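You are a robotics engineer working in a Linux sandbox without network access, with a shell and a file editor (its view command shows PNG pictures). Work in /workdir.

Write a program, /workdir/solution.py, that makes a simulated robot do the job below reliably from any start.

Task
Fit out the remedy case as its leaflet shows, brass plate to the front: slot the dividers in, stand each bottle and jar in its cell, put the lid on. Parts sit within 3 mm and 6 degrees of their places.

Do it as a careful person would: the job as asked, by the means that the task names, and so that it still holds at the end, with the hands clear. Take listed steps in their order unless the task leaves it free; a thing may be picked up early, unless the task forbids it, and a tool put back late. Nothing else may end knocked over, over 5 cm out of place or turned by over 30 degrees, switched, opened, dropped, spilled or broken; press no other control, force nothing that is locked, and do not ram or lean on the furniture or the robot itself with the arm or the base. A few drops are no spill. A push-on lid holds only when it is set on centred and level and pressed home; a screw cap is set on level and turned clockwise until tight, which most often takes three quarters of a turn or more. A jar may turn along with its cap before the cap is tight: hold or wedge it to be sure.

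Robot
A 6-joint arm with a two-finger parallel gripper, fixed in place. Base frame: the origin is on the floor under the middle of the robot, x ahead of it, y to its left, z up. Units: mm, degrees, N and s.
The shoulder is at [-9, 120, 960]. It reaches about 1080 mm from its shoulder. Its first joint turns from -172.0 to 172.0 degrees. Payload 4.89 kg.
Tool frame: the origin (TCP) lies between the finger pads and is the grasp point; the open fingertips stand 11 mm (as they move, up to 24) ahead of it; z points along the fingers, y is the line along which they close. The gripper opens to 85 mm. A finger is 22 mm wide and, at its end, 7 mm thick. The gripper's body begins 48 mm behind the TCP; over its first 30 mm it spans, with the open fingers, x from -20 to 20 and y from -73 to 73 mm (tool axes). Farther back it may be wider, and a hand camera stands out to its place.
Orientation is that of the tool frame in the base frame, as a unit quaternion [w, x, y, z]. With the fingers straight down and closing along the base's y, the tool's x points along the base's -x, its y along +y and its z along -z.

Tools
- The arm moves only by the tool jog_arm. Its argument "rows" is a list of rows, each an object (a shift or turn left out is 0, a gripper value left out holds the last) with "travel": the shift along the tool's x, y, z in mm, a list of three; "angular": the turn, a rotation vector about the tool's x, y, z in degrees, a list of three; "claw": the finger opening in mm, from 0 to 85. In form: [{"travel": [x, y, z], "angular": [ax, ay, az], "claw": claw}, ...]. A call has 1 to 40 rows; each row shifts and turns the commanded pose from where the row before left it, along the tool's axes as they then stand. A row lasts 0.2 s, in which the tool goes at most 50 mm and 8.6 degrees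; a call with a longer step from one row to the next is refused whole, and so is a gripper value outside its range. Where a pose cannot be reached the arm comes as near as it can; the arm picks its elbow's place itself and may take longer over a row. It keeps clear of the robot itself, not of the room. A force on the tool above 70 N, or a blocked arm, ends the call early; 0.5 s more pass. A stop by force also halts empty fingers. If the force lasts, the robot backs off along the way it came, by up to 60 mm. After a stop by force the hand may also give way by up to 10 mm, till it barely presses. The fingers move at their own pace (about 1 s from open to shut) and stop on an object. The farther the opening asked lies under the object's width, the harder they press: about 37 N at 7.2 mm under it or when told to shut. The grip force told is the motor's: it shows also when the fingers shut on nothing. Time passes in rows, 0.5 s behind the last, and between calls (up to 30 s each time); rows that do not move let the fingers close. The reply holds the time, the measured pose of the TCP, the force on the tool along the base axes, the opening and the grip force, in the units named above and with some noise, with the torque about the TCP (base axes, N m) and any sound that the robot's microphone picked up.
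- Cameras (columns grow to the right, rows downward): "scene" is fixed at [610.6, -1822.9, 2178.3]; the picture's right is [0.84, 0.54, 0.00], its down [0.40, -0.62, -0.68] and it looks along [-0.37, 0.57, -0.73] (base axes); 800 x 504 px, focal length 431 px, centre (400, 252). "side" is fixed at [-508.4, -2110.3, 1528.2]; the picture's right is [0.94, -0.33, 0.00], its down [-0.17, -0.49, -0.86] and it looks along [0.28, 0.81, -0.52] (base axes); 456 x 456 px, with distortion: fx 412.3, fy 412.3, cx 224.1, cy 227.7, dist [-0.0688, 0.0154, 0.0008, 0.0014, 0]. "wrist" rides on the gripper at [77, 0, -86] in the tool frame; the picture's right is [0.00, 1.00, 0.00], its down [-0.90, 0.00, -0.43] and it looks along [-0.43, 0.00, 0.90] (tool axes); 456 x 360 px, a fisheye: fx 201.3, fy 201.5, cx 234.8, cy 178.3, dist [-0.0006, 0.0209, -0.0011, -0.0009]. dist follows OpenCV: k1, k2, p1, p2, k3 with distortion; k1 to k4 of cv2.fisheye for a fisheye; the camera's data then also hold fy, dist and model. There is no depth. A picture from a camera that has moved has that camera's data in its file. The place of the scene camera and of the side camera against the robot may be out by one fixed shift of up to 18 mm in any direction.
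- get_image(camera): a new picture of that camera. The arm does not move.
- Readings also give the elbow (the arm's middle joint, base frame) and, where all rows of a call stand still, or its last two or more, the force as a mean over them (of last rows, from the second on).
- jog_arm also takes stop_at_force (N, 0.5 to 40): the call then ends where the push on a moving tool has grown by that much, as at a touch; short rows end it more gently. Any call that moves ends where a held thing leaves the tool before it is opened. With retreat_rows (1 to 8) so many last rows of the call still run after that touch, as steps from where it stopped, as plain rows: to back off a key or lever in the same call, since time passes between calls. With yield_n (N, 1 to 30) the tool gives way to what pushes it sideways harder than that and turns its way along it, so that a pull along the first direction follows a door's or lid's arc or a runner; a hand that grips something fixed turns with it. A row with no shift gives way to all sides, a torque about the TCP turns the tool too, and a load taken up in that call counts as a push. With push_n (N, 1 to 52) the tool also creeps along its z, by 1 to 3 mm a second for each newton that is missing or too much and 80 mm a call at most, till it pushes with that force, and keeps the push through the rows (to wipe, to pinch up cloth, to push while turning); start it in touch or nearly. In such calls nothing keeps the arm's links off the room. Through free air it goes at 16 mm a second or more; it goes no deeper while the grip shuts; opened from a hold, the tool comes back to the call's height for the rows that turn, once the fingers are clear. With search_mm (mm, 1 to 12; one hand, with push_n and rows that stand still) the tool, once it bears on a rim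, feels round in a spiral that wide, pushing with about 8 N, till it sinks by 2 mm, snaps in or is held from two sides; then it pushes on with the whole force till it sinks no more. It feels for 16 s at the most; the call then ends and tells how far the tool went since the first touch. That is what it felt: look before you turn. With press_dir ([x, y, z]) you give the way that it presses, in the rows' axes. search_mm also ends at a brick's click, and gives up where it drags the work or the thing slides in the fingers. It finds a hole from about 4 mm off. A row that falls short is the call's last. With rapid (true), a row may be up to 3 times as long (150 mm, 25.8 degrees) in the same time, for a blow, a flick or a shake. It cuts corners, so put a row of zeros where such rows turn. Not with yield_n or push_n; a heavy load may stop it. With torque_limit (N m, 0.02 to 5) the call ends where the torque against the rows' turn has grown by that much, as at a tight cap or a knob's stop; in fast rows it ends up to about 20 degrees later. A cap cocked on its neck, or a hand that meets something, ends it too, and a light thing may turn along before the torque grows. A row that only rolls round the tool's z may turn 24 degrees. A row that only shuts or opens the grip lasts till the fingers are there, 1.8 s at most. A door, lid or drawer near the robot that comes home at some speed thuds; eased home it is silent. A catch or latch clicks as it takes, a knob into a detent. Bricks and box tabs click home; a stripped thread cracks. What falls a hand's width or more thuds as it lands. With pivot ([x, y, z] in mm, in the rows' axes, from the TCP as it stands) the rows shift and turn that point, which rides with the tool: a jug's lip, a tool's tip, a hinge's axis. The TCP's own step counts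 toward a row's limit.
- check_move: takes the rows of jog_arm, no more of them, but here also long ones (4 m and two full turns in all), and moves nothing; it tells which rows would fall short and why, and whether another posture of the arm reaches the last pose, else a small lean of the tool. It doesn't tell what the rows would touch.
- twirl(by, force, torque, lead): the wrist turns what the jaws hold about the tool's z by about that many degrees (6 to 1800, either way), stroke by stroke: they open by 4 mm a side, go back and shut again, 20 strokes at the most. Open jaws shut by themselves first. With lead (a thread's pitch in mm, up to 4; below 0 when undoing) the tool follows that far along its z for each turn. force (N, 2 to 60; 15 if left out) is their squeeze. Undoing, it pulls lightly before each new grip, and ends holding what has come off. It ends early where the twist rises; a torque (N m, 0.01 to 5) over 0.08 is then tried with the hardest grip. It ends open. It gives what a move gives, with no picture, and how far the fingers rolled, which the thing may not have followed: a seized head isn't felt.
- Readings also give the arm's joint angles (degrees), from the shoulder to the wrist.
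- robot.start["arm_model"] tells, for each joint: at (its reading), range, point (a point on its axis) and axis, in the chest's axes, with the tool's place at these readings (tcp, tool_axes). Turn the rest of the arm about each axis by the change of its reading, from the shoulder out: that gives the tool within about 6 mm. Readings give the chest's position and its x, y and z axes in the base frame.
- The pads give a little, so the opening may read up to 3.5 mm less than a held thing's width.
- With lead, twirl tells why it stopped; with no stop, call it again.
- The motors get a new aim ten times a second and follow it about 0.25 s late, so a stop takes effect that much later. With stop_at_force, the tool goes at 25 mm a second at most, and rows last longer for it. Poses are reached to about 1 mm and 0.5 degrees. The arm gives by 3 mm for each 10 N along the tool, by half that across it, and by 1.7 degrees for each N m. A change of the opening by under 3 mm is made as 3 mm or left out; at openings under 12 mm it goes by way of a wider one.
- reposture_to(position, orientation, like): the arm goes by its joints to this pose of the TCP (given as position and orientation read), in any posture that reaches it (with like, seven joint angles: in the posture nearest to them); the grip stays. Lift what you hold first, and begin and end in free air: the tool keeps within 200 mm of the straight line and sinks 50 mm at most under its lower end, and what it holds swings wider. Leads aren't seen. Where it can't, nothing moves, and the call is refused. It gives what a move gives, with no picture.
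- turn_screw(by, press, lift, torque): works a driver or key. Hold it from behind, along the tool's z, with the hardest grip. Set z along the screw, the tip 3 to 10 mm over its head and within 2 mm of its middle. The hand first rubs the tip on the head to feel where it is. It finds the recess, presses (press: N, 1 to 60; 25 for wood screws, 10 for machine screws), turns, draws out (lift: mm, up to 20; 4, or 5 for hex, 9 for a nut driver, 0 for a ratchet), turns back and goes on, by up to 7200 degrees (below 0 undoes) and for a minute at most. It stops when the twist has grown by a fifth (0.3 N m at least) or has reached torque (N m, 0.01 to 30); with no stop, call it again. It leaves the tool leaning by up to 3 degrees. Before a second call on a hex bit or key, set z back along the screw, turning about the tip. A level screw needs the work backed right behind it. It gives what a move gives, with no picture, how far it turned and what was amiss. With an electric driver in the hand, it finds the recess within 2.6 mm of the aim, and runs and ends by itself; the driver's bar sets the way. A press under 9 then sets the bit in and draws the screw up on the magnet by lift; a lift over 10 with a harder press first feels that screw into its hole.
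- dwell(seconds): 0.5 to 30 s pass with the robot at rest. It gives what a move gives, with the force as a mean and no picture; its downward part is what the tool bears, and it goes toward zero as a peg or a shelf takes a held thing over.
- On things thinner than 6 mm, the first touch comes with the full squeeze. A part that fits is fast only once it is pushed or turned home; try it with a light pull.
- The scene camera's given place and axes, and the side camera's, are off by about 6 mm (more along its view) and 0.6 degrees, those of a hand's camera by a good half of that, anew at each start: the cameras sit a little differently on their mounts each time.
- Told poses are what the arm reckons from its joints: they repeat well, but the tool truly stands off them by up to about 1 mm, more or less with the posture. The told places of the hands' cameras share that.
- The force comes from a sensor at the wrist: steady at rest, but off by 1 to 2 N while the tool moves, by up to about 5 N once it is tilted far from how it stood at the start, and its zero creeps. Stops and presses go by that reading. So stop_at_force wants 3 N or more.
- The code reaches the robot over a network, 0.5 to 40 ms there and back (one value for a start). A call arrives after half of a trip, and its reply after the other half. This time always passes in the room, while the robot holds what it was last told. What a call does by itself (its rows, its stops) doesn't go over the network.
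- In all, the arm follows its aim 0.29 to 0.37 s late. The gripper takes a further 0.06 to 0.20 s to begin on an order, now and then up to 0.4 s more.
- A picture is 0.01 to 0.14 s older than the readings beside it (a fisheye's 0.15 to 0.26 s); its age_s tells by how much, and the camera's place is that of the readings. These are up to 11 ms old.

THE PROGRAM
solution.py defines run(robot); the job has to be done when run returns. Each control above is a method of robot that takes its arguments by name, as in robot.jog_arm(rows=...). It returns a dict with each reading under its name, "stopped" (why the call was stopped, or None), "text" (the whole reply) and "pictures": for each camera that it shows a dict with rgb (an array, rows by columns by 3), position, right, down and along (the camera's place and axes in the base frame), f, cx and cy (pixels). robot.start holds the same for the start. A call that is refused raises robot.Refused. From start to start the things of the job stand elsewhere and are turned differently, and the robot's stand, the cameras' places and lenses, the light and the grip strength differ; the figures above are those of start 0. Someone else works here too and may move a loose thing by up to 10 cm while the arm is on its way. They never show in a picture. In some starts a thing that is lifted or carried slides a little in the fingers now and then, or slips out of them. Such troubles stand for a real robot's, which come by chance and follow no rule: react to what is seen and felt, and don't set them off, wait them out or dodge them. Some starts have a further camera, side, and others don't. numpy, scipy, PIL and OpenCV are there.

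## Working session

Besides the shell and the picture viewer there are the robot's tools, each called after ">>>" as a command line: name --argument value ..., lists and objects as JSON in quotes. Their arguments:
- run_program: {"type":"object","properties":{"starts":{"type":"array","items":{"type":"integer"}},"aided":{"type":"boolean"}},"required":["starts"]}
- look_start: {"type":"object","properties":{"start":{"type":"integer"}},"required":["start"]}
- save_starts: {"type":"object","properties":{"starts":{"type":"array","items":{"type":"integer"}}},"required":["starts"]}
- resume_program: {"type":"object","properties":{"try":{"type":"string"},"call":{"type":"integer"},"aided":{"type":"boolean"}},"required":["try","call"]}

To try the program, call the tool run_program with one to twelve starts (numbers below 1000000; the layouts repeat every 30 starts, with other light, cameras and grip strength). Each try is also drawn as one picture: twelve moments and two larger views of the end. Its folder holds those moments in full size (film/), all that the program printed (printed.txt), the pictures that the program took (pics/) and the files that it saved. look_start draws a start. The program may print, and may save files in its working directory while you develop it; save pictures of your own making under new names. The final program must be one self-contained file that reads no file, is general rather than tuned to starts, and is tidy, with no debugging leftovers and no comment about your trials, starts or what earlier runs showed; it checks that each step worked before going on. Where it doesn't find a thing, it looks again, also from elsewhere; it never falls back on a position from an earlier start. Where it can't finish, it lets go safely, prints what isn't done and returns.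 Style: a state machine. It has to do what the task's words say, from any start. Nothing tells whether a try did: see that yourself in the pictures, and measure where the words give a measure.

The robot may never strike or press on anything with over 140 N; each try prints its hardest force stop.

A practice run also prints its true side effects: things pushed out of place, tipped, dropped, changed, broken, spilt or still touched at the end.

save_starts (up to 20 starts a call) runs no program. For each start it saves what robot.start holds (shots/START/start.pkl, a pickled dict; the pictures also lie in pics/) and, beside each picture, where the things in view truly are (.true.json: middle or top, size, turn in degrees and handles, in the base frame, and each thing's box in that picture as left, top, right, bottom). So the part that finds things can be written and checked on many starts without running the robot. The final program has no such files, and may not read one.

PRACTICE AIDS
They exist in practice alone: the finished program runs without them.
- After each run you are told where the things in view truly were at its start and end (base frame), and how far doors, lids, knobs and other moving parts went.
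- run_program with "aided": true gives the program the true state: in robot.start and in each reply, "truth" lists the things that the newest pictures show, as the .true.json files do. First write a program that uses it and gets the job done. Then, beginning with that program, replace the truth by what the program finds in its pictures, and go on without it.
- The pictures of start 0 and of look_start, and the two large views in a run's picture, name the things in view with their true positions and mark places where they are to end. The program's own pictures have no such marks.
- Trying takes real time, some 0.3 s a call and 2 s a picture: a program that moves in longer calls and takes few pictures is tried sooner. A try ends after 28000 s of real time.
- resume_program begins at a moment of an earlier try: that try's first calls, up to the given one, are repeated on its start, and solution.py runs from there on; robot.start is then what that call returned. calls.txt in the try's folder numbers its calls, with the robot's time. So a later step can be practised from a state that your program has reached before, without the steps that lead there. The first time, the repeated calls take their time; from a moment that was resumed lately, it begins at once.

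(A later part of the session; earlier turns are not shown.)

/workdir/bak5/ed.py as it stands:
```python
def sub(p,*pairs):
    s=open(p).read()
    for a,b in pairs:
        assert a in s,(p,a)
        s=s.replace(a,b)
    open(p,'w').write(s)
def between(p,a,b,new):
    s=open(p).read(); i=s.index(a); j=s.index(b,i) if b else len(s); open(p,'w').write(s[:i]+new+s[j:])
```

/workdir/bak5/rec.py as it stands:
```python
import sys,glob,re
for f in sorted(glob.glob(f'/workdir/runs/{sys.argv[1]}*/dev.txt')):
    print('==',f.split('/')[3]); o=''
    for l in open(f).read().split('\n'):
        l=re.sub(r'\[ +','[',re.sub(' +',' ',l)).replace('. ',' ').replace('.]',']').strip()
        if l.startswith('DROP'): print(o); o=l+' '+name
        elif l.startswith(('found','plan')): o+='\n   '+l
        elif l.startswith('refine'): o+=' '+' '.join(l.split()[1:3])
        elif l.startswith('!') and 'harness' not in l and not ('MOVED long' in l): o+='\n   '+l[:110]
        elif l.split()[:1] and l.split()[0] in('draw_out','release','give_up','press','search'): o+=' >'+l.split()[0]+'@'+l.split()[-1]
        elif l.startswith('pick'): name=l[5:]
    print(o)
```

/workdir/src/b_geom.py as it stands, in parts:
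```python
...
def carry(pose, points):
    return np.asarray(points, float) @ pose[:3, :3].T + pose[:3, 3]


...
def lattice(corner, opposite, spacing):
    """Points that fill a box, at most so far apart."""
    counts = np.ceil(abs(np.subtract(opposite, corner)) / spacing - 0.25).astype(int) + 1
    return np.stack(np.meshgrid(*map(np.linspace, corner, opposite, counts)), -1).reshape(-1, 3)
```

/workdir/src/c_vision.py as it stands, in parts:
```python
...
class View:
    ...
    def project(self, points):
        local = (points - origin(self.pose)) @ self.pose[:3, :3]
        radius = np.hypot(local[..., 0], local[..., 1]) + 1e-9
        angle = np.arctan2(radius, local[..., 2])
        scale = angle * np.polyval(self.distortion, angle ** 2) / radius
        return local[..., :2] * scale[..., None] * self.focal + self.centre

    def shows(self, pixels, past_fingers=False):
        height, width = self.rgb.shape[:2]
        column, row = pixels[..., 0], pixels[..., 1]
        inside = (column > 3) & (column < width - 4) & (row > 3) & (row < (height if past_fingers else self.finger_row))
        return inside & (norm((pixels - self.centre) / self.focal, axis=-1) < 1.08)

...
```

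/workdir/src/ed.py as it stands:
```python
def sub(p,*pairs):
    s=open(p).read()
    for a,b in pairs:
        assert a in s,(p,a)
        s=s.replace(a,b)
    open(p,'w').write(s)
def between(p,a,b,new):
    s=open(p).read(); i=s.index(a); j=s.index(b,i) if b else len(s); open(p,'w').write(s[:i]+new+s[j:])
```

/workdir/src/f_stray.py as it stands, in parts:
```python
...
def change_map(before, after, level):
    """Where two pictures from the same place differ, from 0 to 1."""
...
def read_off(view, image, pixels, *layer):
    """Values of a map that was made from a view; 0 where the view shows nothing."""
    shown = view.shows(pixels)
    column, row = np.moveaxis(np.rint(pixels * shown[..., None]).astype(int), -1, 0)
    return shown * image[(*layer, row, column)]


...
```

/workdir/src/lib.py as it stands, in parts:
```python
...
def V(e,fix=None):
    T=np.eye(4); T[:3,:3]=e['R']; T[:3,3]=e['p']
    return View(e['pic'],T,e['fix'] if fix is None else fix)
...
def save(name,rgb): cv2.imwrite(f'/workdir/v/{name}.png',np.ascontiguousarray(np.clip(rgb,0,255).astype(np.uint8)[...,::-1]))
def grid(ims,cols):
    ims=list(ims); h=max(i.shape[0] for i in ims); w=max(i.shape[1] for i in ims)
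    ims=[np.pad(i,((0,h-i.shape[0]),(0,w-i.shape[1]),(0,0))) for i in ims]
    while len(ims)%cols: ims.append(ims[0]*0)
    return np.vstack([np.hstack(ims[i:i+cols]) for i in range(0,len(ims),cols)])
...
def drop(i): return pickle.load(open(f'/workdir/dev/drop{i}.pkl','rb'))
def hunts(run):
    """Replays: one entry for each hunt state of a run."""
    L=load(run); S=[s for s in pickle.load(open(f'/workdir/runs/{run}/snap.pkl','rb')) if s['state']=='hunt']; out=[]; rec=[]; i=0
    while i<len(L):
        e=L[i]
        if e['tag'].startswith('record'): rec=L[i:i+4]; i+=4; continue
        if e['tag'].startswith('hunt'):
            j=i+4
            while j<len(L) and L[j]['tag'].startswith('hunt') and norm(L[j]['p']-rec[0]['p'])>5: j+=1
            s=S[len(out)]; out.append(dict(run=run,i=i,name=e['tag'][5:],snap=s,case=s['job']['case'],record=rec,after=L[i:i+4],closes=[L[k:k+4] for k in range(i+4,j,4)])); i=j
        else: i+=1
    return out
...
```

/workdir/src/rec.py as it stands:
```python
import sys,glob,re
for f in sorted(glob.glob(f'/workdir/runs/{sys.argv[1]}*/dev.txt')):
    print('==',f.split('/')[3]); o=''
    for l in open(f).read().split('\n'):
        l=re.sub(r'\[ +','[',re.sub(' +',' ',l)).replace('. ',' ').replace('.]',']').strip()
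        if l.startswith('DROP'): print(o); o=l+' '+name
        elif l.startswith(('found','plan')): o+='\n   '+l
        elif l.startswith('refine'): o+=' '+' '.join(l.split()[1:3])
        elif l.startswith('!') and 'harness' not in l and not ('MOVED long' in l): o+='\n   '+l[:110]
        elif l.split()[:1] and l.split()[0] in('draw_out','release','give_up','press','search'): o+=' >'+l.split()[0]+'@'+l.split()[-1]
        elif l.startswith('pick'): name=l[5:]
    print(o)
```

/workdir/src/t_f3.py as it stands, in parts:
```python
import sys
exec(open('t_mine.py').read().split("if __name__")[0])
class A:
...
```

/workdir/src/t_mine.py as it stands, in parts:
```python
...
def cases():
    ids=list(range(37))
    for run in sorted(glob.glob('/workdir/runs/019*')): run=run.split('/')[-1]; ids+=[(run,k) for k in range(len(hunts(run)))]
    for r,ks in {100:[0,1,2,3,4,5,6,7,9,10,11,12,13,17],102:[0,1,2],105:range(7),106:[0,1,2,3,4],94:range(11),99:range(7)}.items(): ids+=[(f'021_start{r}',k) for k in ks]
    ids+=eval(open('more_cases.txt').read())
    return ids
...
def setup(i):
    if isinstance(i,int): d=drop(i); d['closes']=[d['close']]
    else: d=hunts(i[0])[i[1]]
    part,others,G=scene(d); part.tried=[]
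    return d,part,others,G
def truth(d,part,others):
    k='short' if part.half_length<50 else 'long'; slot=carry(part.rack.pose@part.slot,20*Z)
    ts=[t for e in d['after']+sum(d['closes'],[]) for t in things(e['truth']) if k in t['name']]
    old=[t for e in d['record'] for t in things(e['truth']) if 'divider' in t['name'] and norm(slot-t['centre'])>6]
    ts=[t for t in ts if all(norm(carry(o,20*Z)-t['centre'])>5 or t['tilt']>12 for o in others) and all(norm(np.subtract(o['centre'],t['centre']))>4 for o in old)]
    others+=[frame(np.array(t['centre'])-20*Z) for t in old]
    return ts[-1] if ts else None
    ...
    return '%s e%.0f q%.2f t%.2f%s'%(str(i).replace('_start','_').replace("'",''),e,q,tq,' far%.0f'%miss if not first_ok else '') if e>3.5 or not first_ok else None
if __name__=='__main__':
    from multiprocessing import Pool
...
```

```bash
cd /workdir/src; python rec.py 023 | cut -c1-120 | head -120
```

```text
== 023_start100

DROP wayroll short divider 1 t 78.7 #40 0.64
   found [27 163 11] normal 28 up 62 true [-0.7 -1 -1 ] tilt 64
   plan w 81.0 85.0 at [-0 -8 16] cost 3.5 lean 47 15 twist 78 19 to [100 0 20] up 1.0 #50 0.63
   found [122 -0 1] normal 0 up 90 true [0.3 0.4 -0.4] tilt 90
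   plan w 40.0 52.0 at [-10 -2 20] cost 0.2 lean 0 0 twist 79 58 to [-100 -40 8] up 0.0
   ! Dropped t 254.6 in put_down from pick [-13.9 -27.6 105.9] the part slipped out of the fingers
   ! trouble the part slipped out of the fingers #60 0.63
   found [123 -1 1] normal 0 up 90 true [0.1 0.4 0.1] tilt 90
   plan w 40.0 52.0 at [-10 -2 20] cost 0.2 lean 0 0 twist 79 58 to [-100 -40 8] up 0.0 #70 0.56
   found [-102 -41 2] normal 0 up 90 true [-0.2 0.4 -1.1] tilt 90
   plan w 81.0 85.0 at [0 3 11] cost 3.9 lean 30 60 twist 45 127 to [-100 0 20] up 1.0 #80 0.68
   found [-115 15 1] normal 0 up 90 true [-0.9 0.4 0.6] tilt 90
   plan w 81.0 85.0 at [0 3 11] cost 3.9 lean 30 60 twist 68 127 to [-100 0 20] up 1.0 #90 0.59
   found [-100 -2 20] normal 88 up 2 true [-0.6 0 -0.5] tilt 0
   plan w 3.2 20.0 at [0 0 16] cost 0.0 lean 2 0 twist 28 12 to [100 -0 20] up 1.0 >draw_out@597.9 >release@640.5
DROP wayroll short divider 2 t 659.0 #110 0.91
   found [0 42 12] normal 0 up 90 true [0 0.4 0.3] tilt 90
   plan w 0.0 36.0 at [0 2 20] cost -3.6 lean 0 0 twist 8 3 to [0 21 12] up -0.0 #120 1.02
   found [0 24 11] normal 0 up 90 true [0.3 -0.4 -1 ] tilt 90
   plan w 81.0 85.0 at [-0 -2 20] cost 2.0 lean 0 0 twist 1 13 to [-100 -40 8] up 0.0 #130 0.61
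   found [-100 -39 2] normal 0 up 90 true [0 0.4 -0.8] tilt 90
   plan w 81.0 85.0 at [0 3 11] cost 3.9 lean 30 60 twist 32 126 to [-100 -0 20] up 1.0 #140 0.60
   found [-100 -0 20] normal 89 up 1 true [-1.1 0 -0.3] tilt 0
   plan w 3.2 20.0 at [0 0 16] cost 0.0 lean 1 0 twist 28 13 to [100 0 20] up 1.0
   ! Dropped t 948.1 in regrip from pick [186.6 34.9 104 ] the part slipped out of the fingers
   ! trouble the part slipped out of the fingers #150 0.52
   found [175 1 35] normal 89 up 155 true [-1.6 -0.2 0.9] tilt 157
   plan w 81.0 85.0 at [0 7 26] cost 3.9 lean 39 60 twist 113 156 to [-100 0 8] up 0.0 #160 0.61
   found [-98 4 2] normal 0 up 90 true [-0.3 0.4 0.4] tilt 90
   plan w 40.0 52.0 at [10 -2 20] cost 0.2 lean 0 0 twist 63 29 to [-100 0 8] up 0.0
   ! Dropped t 1097.4 in put_down from pick [-6 -26.4 127.1] the part slipped out of the fingers
   ! trouble the part slipped out of the fingers #170 0.72
   found [-96 3 4] normal 0 up 90 true [-0.1 3 0.2] tilt 88
   plan w 40.0 52.0 at [10 -2 20] cost 0.2 lean 0 0 twist 40 29 to [-100 0 8] up 0.0 #180 0.66
   found [-99 1 2] normal 0 up 90 true [0.3 -0.4 -0.2] tilt 90
   plan w 81.0 85.0 at [0 3 11] cost 3.9 lean 30 60 twist 67 126 to [-100 0 20] up 1.0
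   ! Dropped t 1235.1 in fetch from pick [26.1 0.1 37.6] the part slipped out of the fingers
   ! trouble the part slipped out of the fingers #190 0.63
   found [-96 3 1] normal 0 up 90 true [0.2 -0.4 -0.4] tilt 90
   plan w 81.0 85.0 at [0 3 16] cost 4.1 lean 30 60 twist 66 126 to [-100 0 20] up 1.0 #200 0.58
   found [-99 1 21] normal 89 up 2 true [-0.8 -0.5 -0.9] tilt 0
   plan w 3.2 20.0 at [0 0 16] cost 0.0 lean 2 0 twist 28 13 to [100 0 20] up 1.0 >release@1416.7
DROP rackroll short divider 3 t 1435.2 #217 0.31
   found [30 273 25] normal 82 up 8 true [1 0.8 -2.4] tilt 8
   plan w 3.2 20.0 at [0 0 16] cost 0.0 lean 8 0 twist 34 13 to [100 0 20] up 1.0 >release@1539.1 >release@1586.5
DROP rackroll long divider t 1606.7 #241 0.56
   found [99 250 12] normal 0 up 90 true [-0.3 -3.8 -0.6] tilt 90
   plan w 40.0 46.0 at [-94 -2 20] cost 4.2 lean 0 54 twist 56 81 to [-0 125 104] up -0.0 #251 0.60
   found [-1 127 89] normal 50 up 92 true [0.4 -0.4 -1.1] tilt 90
   plan w 3.2 20.0 at [62 0 20] cost 0.7 lean 59 45 twist 60 83 to [100 0 20] up 1.0
   ! trouble the fingers shut to 0 mm #271 0.50
   found [-21 1 117] normal 49 up 98 true [40.8 -0.7 -0.9] tilt 98
   plan w 3.2 20.0 at [27 0 20] cost 0.3 lean 65 45 twist 65 79 to [-100 -40 20] up 1.0
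   ! trouble the fingers met something on the way to it #281 0.46
   found [-115 -10 1] normal 0 up 90 true [41.3 -0.4 -0.4] tilt 90
   plan w 40.0 52.0 at [0 -2 20] cost 0.0 lean 0 54 twist 85 97 to [0 125 104] up -0.0 #291 0.43 #295 0.43
   found [-21 -3 48] normal 11 up 79 true [164.2 -7.1 -51.3] tilt 90
   plan w 0.0 16.0 at [0 -2 20] cost -1.6 lean 11 11 twist 17 11 to [-21 -3 48] up 0.2 #305 0.45 #309 0.43
   found [-20 -2 44] normal 0 up 90 true [-162.9 7.3 49.8] tilt 90
   plan w 0.0 0.0 at [0 -2 20] cost 0.0 lean 0 0 twist 13 0 to [-20 -2 44] up -0.0
   ! trouble it is not under the fingers #319 0.39 #323 0.42
   found [-18 -5 44] normal 0 up 90 true [165.8 -7 52 ] tilt 90
   plan w 0.0 0.0 at [0 2 20] cost 0.0 lean 0 0 twist 15 14 to [2 -5 44] up -0.0
   ! trouble it is not under the fingers #339 0.36 #343 0.39
   found [18 -3 41] normal 12 up 100 true [165.6 -10.3 -21.3] tilt 90
   ! trouble the fingers cannot get at it #353 0.38 #357 0.35
   found [-52 8 22] normal 89 up 178 true [-156.1 -86.6 -12.7] tilt 90
   ! trouble the fingers cannot get at it #367 0.37 #371 0.35
   found [-52 -5 20] normal 89 up 1 true [-167.5 87.8 18.1] tilt 90
   ! trouble the fingers cannot get at it #381 0.37 #385 0.39
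   found [-29 -4 53] normal 15 up 75 true [-167.3 3.5 -66 ] tilt 90
   plan w 40.0 52.0 at [1 -1 20] cost 0.6 lean 26 34 twist 76 90 to [0 125 104] up -0.0
   ! trouble the fingers shut to 32 mm #395 0.37 #399 0.34
   found [21 4 56] normal 24 up 66 true [159.2 -23.5 6.4] tilt 90
   plan w 40.0 52.0 at [1 -1 20] cost 0.6 lean 31 34 twist 76 100 to [-0 125 104] up -0.0
   ! trouble the fingers shut to 32 mm #409 0.35 #413 0.36
   found [-50 -8 40] normal 69 up 158 true [-173.2 -82.8 -5.8] tilt 90
   plan w 40.0 52.0 at [-24 -3 20] cost 2.5 lean 63 34 twist 102 100 to [0 125 104] up -0.0
   ! trouble the fingers shut to 33 mm >give_up@2780.2
== 023_start101

DROP wayroll short divider 1 t 80.3 #34 0.53
   found [28 119 20] normal 68 up 23 true [0.1 -0.8 -1.2] tilt 22
   plan w 81.0 85.0 at [0 8 16] cost 3.5 lean 8 15 twist 74 16 to [-100 -40 20] up 1.0 #44 0.65
   found [-100 -42 20] normal 89 up 1 true [0.2 -0.8 -0.7] tilt 0
   plan w 3.2 20.0 at [0 0 16] cost 0.0 lean 1 0 twist 85 6 to [-100 -40 20] up 1.0 >release@266.8 >release@316.3
DROP rackroll short divider 3 t 337.4 #68 0.36
   found [33 270 26] normal 79 up 11 true [1.2 -1.3 -3 ] tilt 8
   plan w 3.2 20.0 at [0 0 16] cost 0.0 lean 11 0 twist 28 7 to [-100 -40 20] up 1.0 >release@450.6 >release@502.2
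DROP rackroll long divider t 523.9 #92 0.55
   found [100 250 13] normal 0 up 90 true [0.5 2.7 -0.7] tilt 90
   plan w 40.0 46.0 at [0 -2 20] cost 1.0 lean 0 54 twist 66 88 to [0 125 104] up -0.0 #102 0.61
   found [1 127 89] normal 50 up 91 true [0.3 -0.8 -0.4] tilt 89
   plan w 3.2 20.0 at [62 0 20] cost 0.7 lean 58 45 twist 58 87 to [100 0 20] up 1.0 >draw_out@744.1 >draw_out@793.2 >dr
   ! trouble it does not go in #122 0.68
   found [100 5 21] normal 89 up 1 true [-0.2 -0.2 -1.6] tilt 0
   plan w 3.2 20.0 at [0 0 16] cost 0.0 lean 1 0 twist 82 80 to [-100 -0 20] up 1.0 >release@1028.5
== 023_start105

DROP rack short divider 1 t 78.8 #34 0.35
   found [34 190 25] normal 80 up 10 true [-0.2 1.3 -1.7] tilt 4
   plan w 3.2 20.0 at [0 0 16] cost 0.0 lean 10 0 twist 29 14 to [100 0 20] up 1.0 >release@186.0 >release@230.6
DROP case short divider 3 t 248.1 #58 0.61
   found [1 21 67] normal 90 up 11 true [1.2 -0 -0.5] tilt 8
   plan w 3.2 20.0 at [0 0 16] cost 0.0 lean 11 0 twist 20 14 to [100 -0 20] up 1.0
   ! Dropped t 333.9 in regrip from pick [-1 -1 69.3] the part slipped out of the fingers
   ! trouble the part slipped out of the fingers #68 0.66
   found [101 -1 20] normal 90 up 1 true [1 -0.1 -0.5] tilt 0
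   plan w 3.2 20.0 at [0 0 16] cost 0.0 lean 1 0 twist 15 14 to [100 0 20] up 1.0 >release@426.9 >release@481.0
DROP rackroll long divider t 499.8 #92 0.30
   found [127 249 25] normal 78 up 12 true [-0.7 -2.1 -2.1] tilt 8
   plan w 3.2 20.0 at [0 0 16] cost 0.0 lean 12 0 twist 63 72 to [-100 -0 20] up 1.0 >release@617.6
== 023_start90
 >release@111.3 >release@161.9
   ! Dropped t 189.3 in pick from pick [0.5 0.1 29.6] the part slipped out of the fingers
   ! trouble the part slipped out of the fingers #48 0.33
   found [34 271 27] normal 84 up 174 true [-0.5 0.6 4.1] tilt 0
   plan w 81.0 85.0 at [0 7 16] cost 4.6 lean 36 60 twist 73 128 to [-100 0 8] up 0.0
```

```bash
cd /workdir/src; python rec.py 023 | cut -c1-120 | tail -n +121 | grep -v "trouble the part slipped" | head -62
```

```text
   ! Dropped t 255.2 in fetch from pick [-13 -14.7 56.2] the part slipped out of the fingers
   found [133 280 32] normal 65 up 34 true [21.5 -93.8 27.7] tilt 0
   plan w 3.2 20.0 at [-31 0 26] cost 1.9 lean 26 30 twist 71 32 to [-100 -40 20] up 1.0
   ! trouble the fingers shut to 0 mm #72 0.37 #76 0.36
   found [132 296 33] normal 67 up 33 true [4.8 93.8 34.4] tilt 0
   plan w 3.2 20.0 at [-33 0 25] cost 1.9 lean 25 15 twist 68 19 to [-100 -40 20] up 1.0
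   ! trouble the fingers shut to 0 mm #86 0.38 #90 0.38
   found [-187 157 27] normal 64 up 82 true [74.7 200.2 126 ] tilt 0
   plan w 3.2 20.0 at [-20 0 20] cost 0.7 lean 44 45 twist 80 46 to [-100 -40 20] up 1.0
   ! trouble the fingers met something on the way to it #100 0.41 #104 0.36
   found [-199 104 34] normal 84 up 77 true [9.2 198.3 123.4] tilt 0
   plan w 3.2 20.0 at [-8 0 20] cost 0.0 lean 33 45 twist 71 125 to [-100 0 20] up 1.0
   ! trouble the fingers shut to 0 mm #114 0.33
   found [33 271 23] normal 87 up 3 true [-1.2 -0.8 -0.4] tilt 1
   plan w 3.2 20.0 at [0 0 16] cost 0.0 lean 3 0 twist 28 11 to [-100 -40 20] up 1.0 >release@671.8 >release@722.1
   ! Dropped t 751.8 in pick from pick [-0 0.7 29.6] the part slipped out of the fingers
   found [127 250 31] normal 85 up 5 true [-1.2 0.5 -7.8] tilt 0
   plan w 3.2 20.0 at [-35 0 16] cost 0.3 lean 5 0 twist 67 79 to [-100 0 20] up 1.0
DROP rackroll long divider t 742.3 #152 0.73
   found [-101 1 20] normal 90 up 0 true [0.5 0.2 -0.1] tilt 0
   plan w 3.2 20.0 at [0 0 16] cost 0.0 lean 0 0 twist 76 76 to [-100 0 20] up 1.0 >release@982.6
== 023_start92

DROP rack short divider 1 t 80.2 #34 0.38
   found [27 205 15] normal 0 up 90 true [-0.1 0.7 0.6] tilt 90
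   plan w 81.0 85.0 at [-0 -2 20] cost 2.0 lean 0 0 twist 111 5 to [-100 -40 8] up 0.0 #44 0.28 #48 0.46
   found [-188 4 28] normal 66 up 51 true [22 90.1 39.6] tilt 90
   plan w 3.2 20.0 at [-6 0 18] cost 0.0 lean 29 30 twist 82 30 to [-100 -40 20] up 1.0
   ! trouble the fingers shut to 0 mm #58 0.31
   found [-71 -24 29] normal 67 up 151 true [-24.8 -15.8 31.3] tilt 90
   plan w 81.0 85.0 at [-0 -1 21] cost 2.9 lean 39 30 twist 43 30 to [-100 -40 8] up 0.0
   ! trouble the fingers shut to 72 mm #68 0.35 #72 0.32
   found [28 211 17] normal 9 up 81 true [8.5 8.4 -19.5] tilt 8
   plan w 81.0 85.0 at [-0 -2 25] cost 2.2 lean 9 0 twist 69 5 to [-100 -40 8] up 0.0
   ! trouble the fingers shut to 70 mm #82 0.27
   found [8 227 15] normal 0 up 90 true [5 7.7 28.1] tilt 8
   plan w 40.0 52.0 at [-20 -2 20] cost 0.8 lean 0 0 twist 67 51 to [-100 -40 8] up 0.0
   ! trouble the fingers shut to 31 mm #92 0.29 #96 0.24
   found [29 213 17] normal 7 up 97 true [7.8 2.4 -19.3] tilt 8
   plan w 81.0 85.0 at [-0 -2 20] cost 2.0 lean 7 0 twist 67 5 to [-100 -40 8] up 0.0
   ! trouble the fingers shut to 73 mm #106 0.28 #110 0.24
   found [-75 -38 21] normal 72 up 162 true [-1.1 18.4 27 ] tilt 90
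   plan w 81.0 85.0 at [-0 -1 21] cost 2.9 lean 42 30 twist 42 30 to [-100 -40 8] up 0.0
   ! trouble the fingers shut to 72 mm #120 0.28 #124 0.25
   found [27 199 19] normal 0 up 90 true [-14.1 2.8 30.6] tilt 8
   plan w 81.0 85.0 at [-0 -2 20] cost 2.0 lean 0 0 twist 102 5 to [-100 -40 8] up 0.0
   ! trouble the fingers shut to 70 mm #134 0.27 #138 0.25
   found [-66 -39 43] normal 68 up 68 true [-47 -16.9 -20.1] tilt 90
   plan w 3.2 20.0 at [26 0 30] cost 1.9 lean 22 60 twist 96 146 to [-100 0 20] up 1.0
   ! trouble the fingers shut to 0 mm #148 0.25 #152 0.26
   found [-81 -22 41] normal 90 up 91 true [-39.3 20.6 16.7] tilt 90
   plan w 3.2 20.0 at [-6 0 20] cost 0.3 lean 46 45 twist 102 45 to [-100 -40 20] up 1.0
   ! trouble the fingers shut to 0 mm #162 0.21 #166 0.23
   found [-75 -50 20] normal 73 up 17 true [12.2 18.9 -25.3] tilt 90
   plan w 81.0 85.0 at [0 0 18] cost 2.0 lean 17 0 twist 17 5 to [-100 -40 20] up 1.0
   ! trouble the fingers shut to 72 mm >give_up@960.3
== 023_start97

DROP rack short divider 1 t 81.8 #34 0.42
   found [31 184 34] normal 90 up 1 true [0.1 0.2 0.1] tilt 0
   plan w 3.2 20.0 at [0 0 16] cost 0.0 lean 1 0 twist 16 1 to [-100 -40 20] up 1.0 >release@196.3
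   ! Dropped t 225.5 in pick from pick [-0.7 1.4 101.1] the part slipped out of the fingers
```

```bash
cd /workdir/src; cat > t_show.py <<'E'
exec(open('lib.py').read())
import sys
ims=[]
for a in sys.argv[1:]:
    run,k,*w=a.split(':'); d=hunts(run)[int(k)]; i=int(w[0]) if w else 0
    o,n=V(d['record'][i]),V(d['after'][i]); c=np.repeat(change_map(o,n,777)[...,None]*255,3,2)
    for im in (n.rgb-16,c): ims.append(cv2.resize(im[:220,70:400],None,fx=1.2,fy=1.2))
    for e in d['closes'][0][1:3]:
        im=e['pic']['rgb'][10:186,105:365]; im=cv2.resize(im,None,fx=1.5,fy=1.5,interpolation=cv2.INTER_CUBIC).copy(); cv2.putText(im,a,(3,14),0,0.45,(255,255,0),1); ims.append(im)
save('a',grid(ims,4))
E
python t_show.py 023_start92:1:0 023_start90:0:3 023_start90:1:3 023_start100:16:2 023_start100:19:1
```

```text
Traceback (most recent call last):
  File "/workdir/src/t_show.py", line 5, in <module>
    run,k,*w=a.split(':'); d=hunts(run)[int(k)]; i=int(w[0]) if w else 0
                             ~~~~~^^^^^
  File "<string>", line 37, in hunts
IndexError: list index out of range
```

View /workdir/v/a.png

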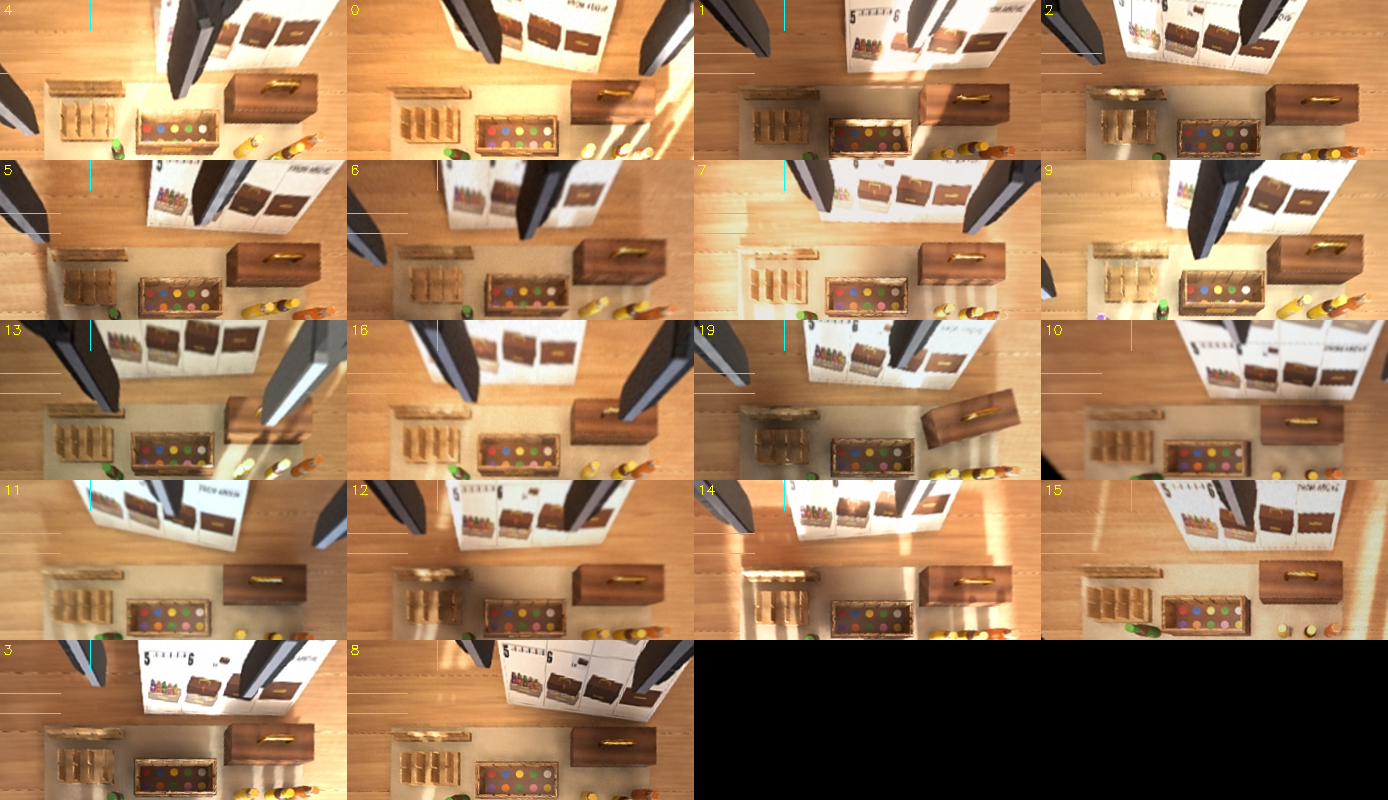

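```bash
cd /workdir/src; python - <<'E'
from ed import *
sub('lib.py',("        if e['tag'].startswith('hunt'):\n            j=i+4\n            while j<len(L) and L[j]['tag'].startswith('hunt') and norm(L[j]['p']-rec[0]['p'])>5: j+=1",
"        if e['tag'].startswith('hunt') and norm(e['p']-rec[0]['p'])<5:\n            j=i+4\n            while j+3<len(L) and L[j]['tag'].startswith('hunt') and j<i+12: j+=4"))
E
rm ../v/a.png; python t_show.py 023_start92:1:0 023_start90:0:3 023_start90:1:3 023_start100:16:2 023_start100:19:1
```

```text
(no output)
```

View /workdir/v/a.png

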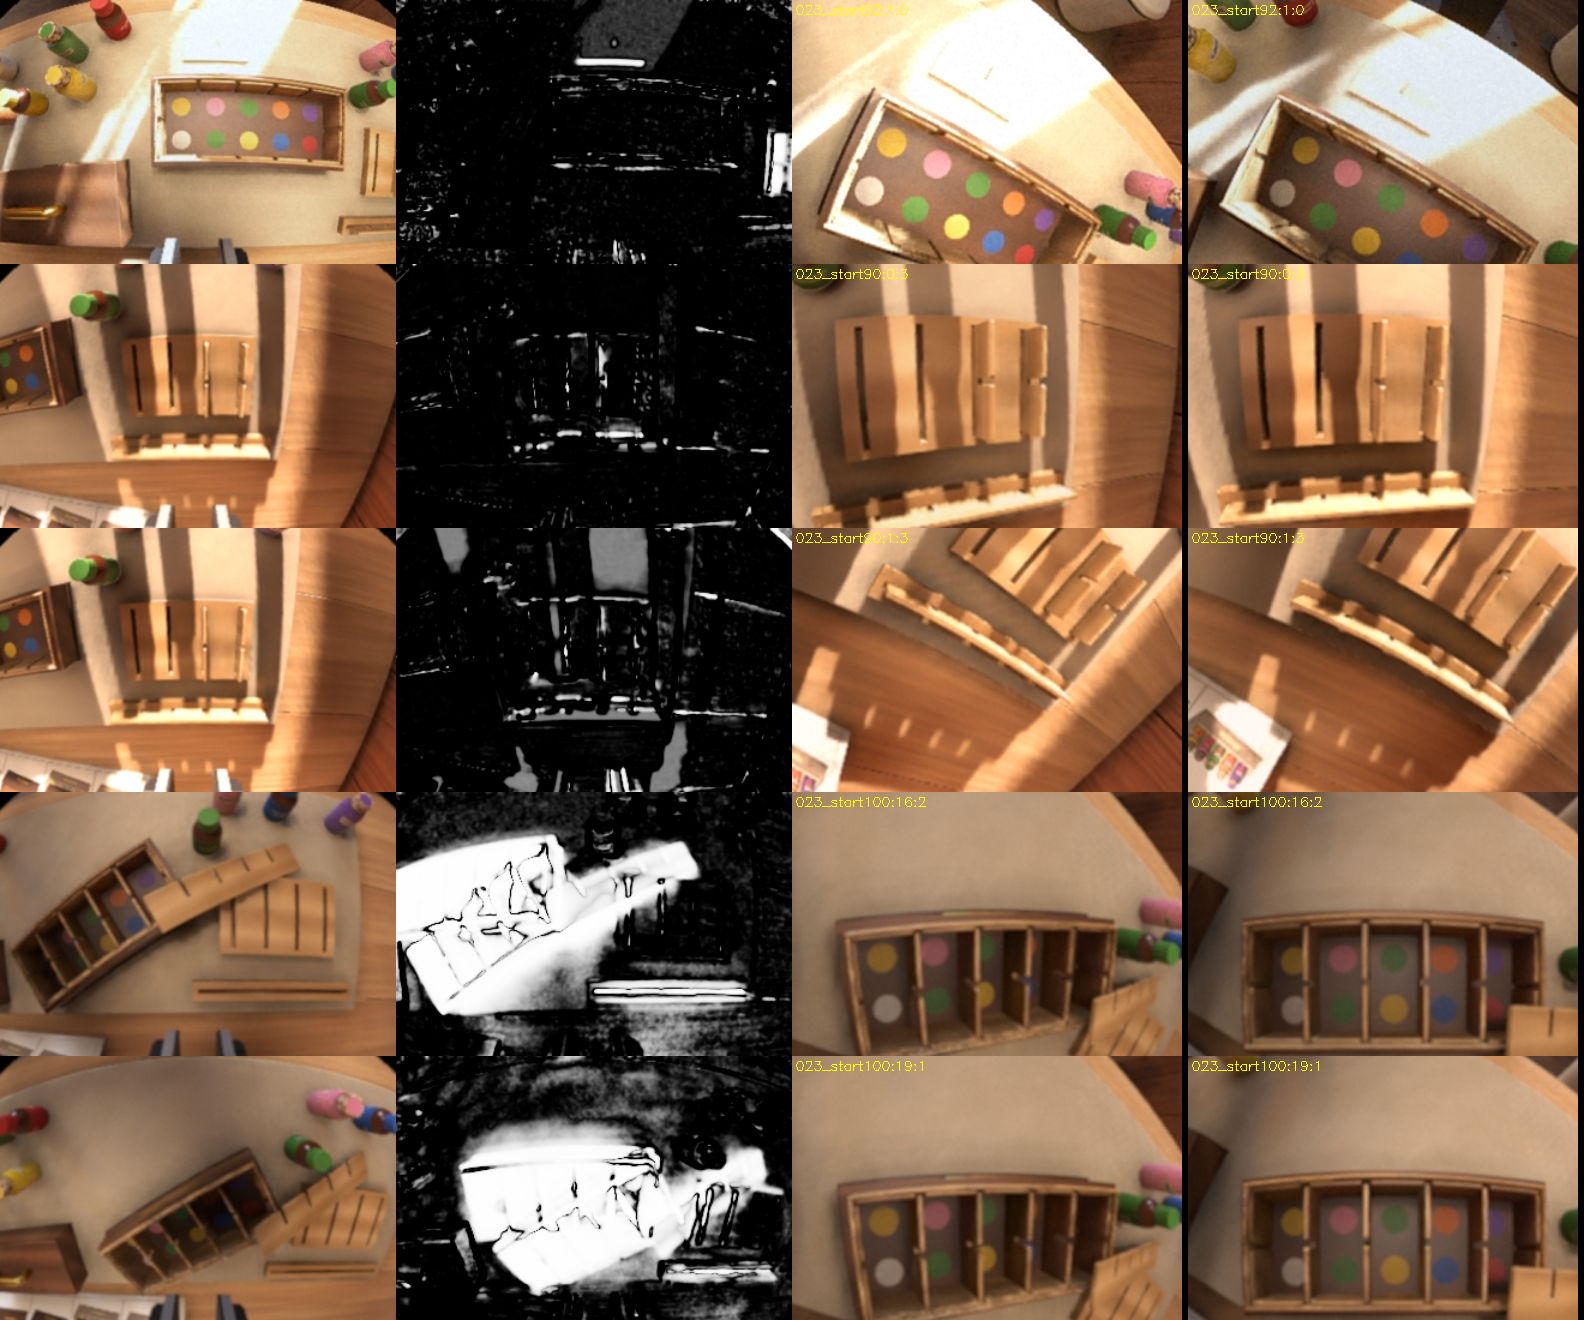

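```bash
cd /workdir/src; sed -n '/plan w 3.2 20.0 at \[62/,$p' ../runs/023_start101/dev.txt | sed 's/  */ /g' | cut -c1-110 | head -22; echo; sed -n '/plan w 40.0 46.0 at \[-94/,$p' ../runs/023_start100/dev.txt | sed 's/  */ /g' | cut -c1-110 | grep -v "fit #.*true" | head -24; cat > t_vac.py <<'E'
exec(open('t_mine.py').read().split("if __name__")[0])
A={0:[],1:[],2:[]}
for i in cases():
    d,part,others,G=setup(i); t=truth(d,part,others); slot=part.rack.pose@part.slot; tot=n=0
    if t is None: print(i,'none'); continue
    for o,w in zip(d['record'],d['after']):
        o,w=V(o),V(w); px=w.project(carry(slot,lattice((-part.half_length,-2,10),(part.half_length,2,40),3.0)))
        tot+=read_off(w,change_map(o,w,777),px).sum(); n+=w.shows(px).sum()
    e=norm(carry(slot,20*Z)-t['centre']); A[0 if e<6 else 1 if e<16 else 2].append(tot/n)
print(np.sort(A[0]),np.sort(A[1]),np.sort(A[2])[:25],np.median(A[2]),sep='\n')
E
echo "[('023_start%d'%r,k) for r,ks in {92:[0,1,2,3,4],90:range(8),100:[0,1,5,6,9,11,14,15,16,17,18,19],101:range(6),105:range(4),97:range(8)}.items() for k in ks if k<len(hunts('023_start%d'%r))]" > more_cases.txt; sed -i 's/^def hunts(run)/import functools\n@functools.lru_cache(2)\ndef hunts(run)/' lib.py; python t_vac.py
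```

```text
 plan w 3.2 20.0 at [62. 0. 20.] cost 0.7 lean 58 45 twist 58 87 to [100. 0. 20.] up 1.0
 opening 3.3
regrip long divider t 693.1
insert long divider t 719.8
 touch 5.0 short of aim [0.3 0.5 0.8] F [-0.3 -0.3 0. ]
 gap -0.2
draw_out long divider t 744.1
 fit #108 case [-0.2 0.5 0. 0. 0. -0.1] 0.83 
 rim 0.93 [-0.3 0.4 -0.1]
 rim 0.93 [-0.3 0.4 -0.1]
regrip long divider t 752.3
 touch 4.0 short of aim [ 0.3 0.9 11.3] F [ 0.1 -0.1 1. ]
insert long divider t 770.5
 touch 5.0 short of aim [-0.1 0.5 1.1] F [ 0. 0. -0.2]
 gap -0.2
draw_out long divider t 793.2
 fit #111 case [ 0.4 -0.2 0. 0. 0. -0.1] 0.81 
 rim 0.93 [ 0.3 -0.2 -0.1]
 rim 0.93 [ 0.3 -0.2 -0.1]
regrip long divider t 801.3
 touch 4.0 short of aim [-0.1 0.4 12. ] F [ 0.2 -0.6 0.8]
insert long divider t 819.5

 plan w 40.0 46.0 at [-94. -2. 20.] cost 4.2 lean 0 54 twist 56 81 to [ -0. 125. 104.] up -0.0
 touch 4.0 short of aim [-0.5 0.4 9.3] F [-0.6 0.5 1.5]
 opening 40.0
put_down long divider t 1690.4
 touch 4.0 short of aim [ 0. -0.1 14.7] F [-0.8 1.4 -0.2]
hunt long divider t 1705.2
 fit #246 case [-0.1 -0.4 0. 0. 0. 0.2] 0.75 
 rim 0.85 [ 0.2 -0.3 -0.2]
 rim 0.85 [ 0.2 -0.3 -0.2]
 refine #251 0.60 true [ 0.4 -0.4 -1.1] tilt 90
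 found [ -1. 127. 89.] normal 50 up 92 true [ 0.4 -0.4 -1.1] tilt 90
fetch long divider t 1737.5
 plan w 3.2 20.0 at [62. 0. 20.] cost 0.7 lean 59 45 twist 60 83 to [100. 0. 20.] up 1.0
 ! trouble the fingers shut to 0 mm
start_over long divider t 1769.2
hunt long divider t 1770.9
 fit #256 case [2.8 1. 0. 0. 0. 0.3] 0.10 
 rim 0.00 [-0. 0. 0.]
 rim 0.05 [ 3.6 -0.7 1.1]
 fit #260 case [ 0.8 -0.2 0. 0. 0. -0.1] 0.61 
 rim 0.90 [ 0.8 -0.1 -0.2]
 rim 0.90 [ 0.8 -0.1 -0.2]
 refine #271 0.50 true [40.8 -0.7 -0.9] tilt 98
 found [-21. 1. 117.] normal 49 up 98 true [40.8 -0.7 -0.9] tilt 98Traceback (most recent call last):
  File "/workdir/src/t_vac.py", line 4, in <module>
    d,part,others,G=setup(i); t=truth(d,part,others); slot=part.rack.pose@part.slot; tot=n=0
                    ~~~~~^^^
  File "<string>", line 13, in setup
IndexError: list index out of range
```

```bash
cd /workdir/src; python - <<'E'
from ed import *
sub('lib.py',("and j<i+12: j+=4","and j<i+12 and norm(L[j]['p']-rec[0]['p'])>5: j+=4"),("and norm(e['p']-rec[0]['p'])<5:","and norm((e['p']-rec[0]['p'])[:2])<12:"))
E
python t_vac.py
```

```text
[0.05 0.05 0.06 0.08 0.08 0.1  0.11 0.13 0.13 0.14 0.22 0.25 0.27 0.3  0.35 0.4  0.5  0.59]
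[0.25 0.32 0.33 0.35 0.38 0.42 0.46 0.55 0.6  0.62 0.76 0.8  0.8  0.84]
[0.05 0.57 0.6  0.62 0.62 0.63 0.63 0.64 0.64 0.64 0.64 0.65 0.65 0.65 0.65 0.66 0.66 0.66 0.66 0.66 0.66 0.66 0.67 0.67 0.67]
0.7231583037933746
```

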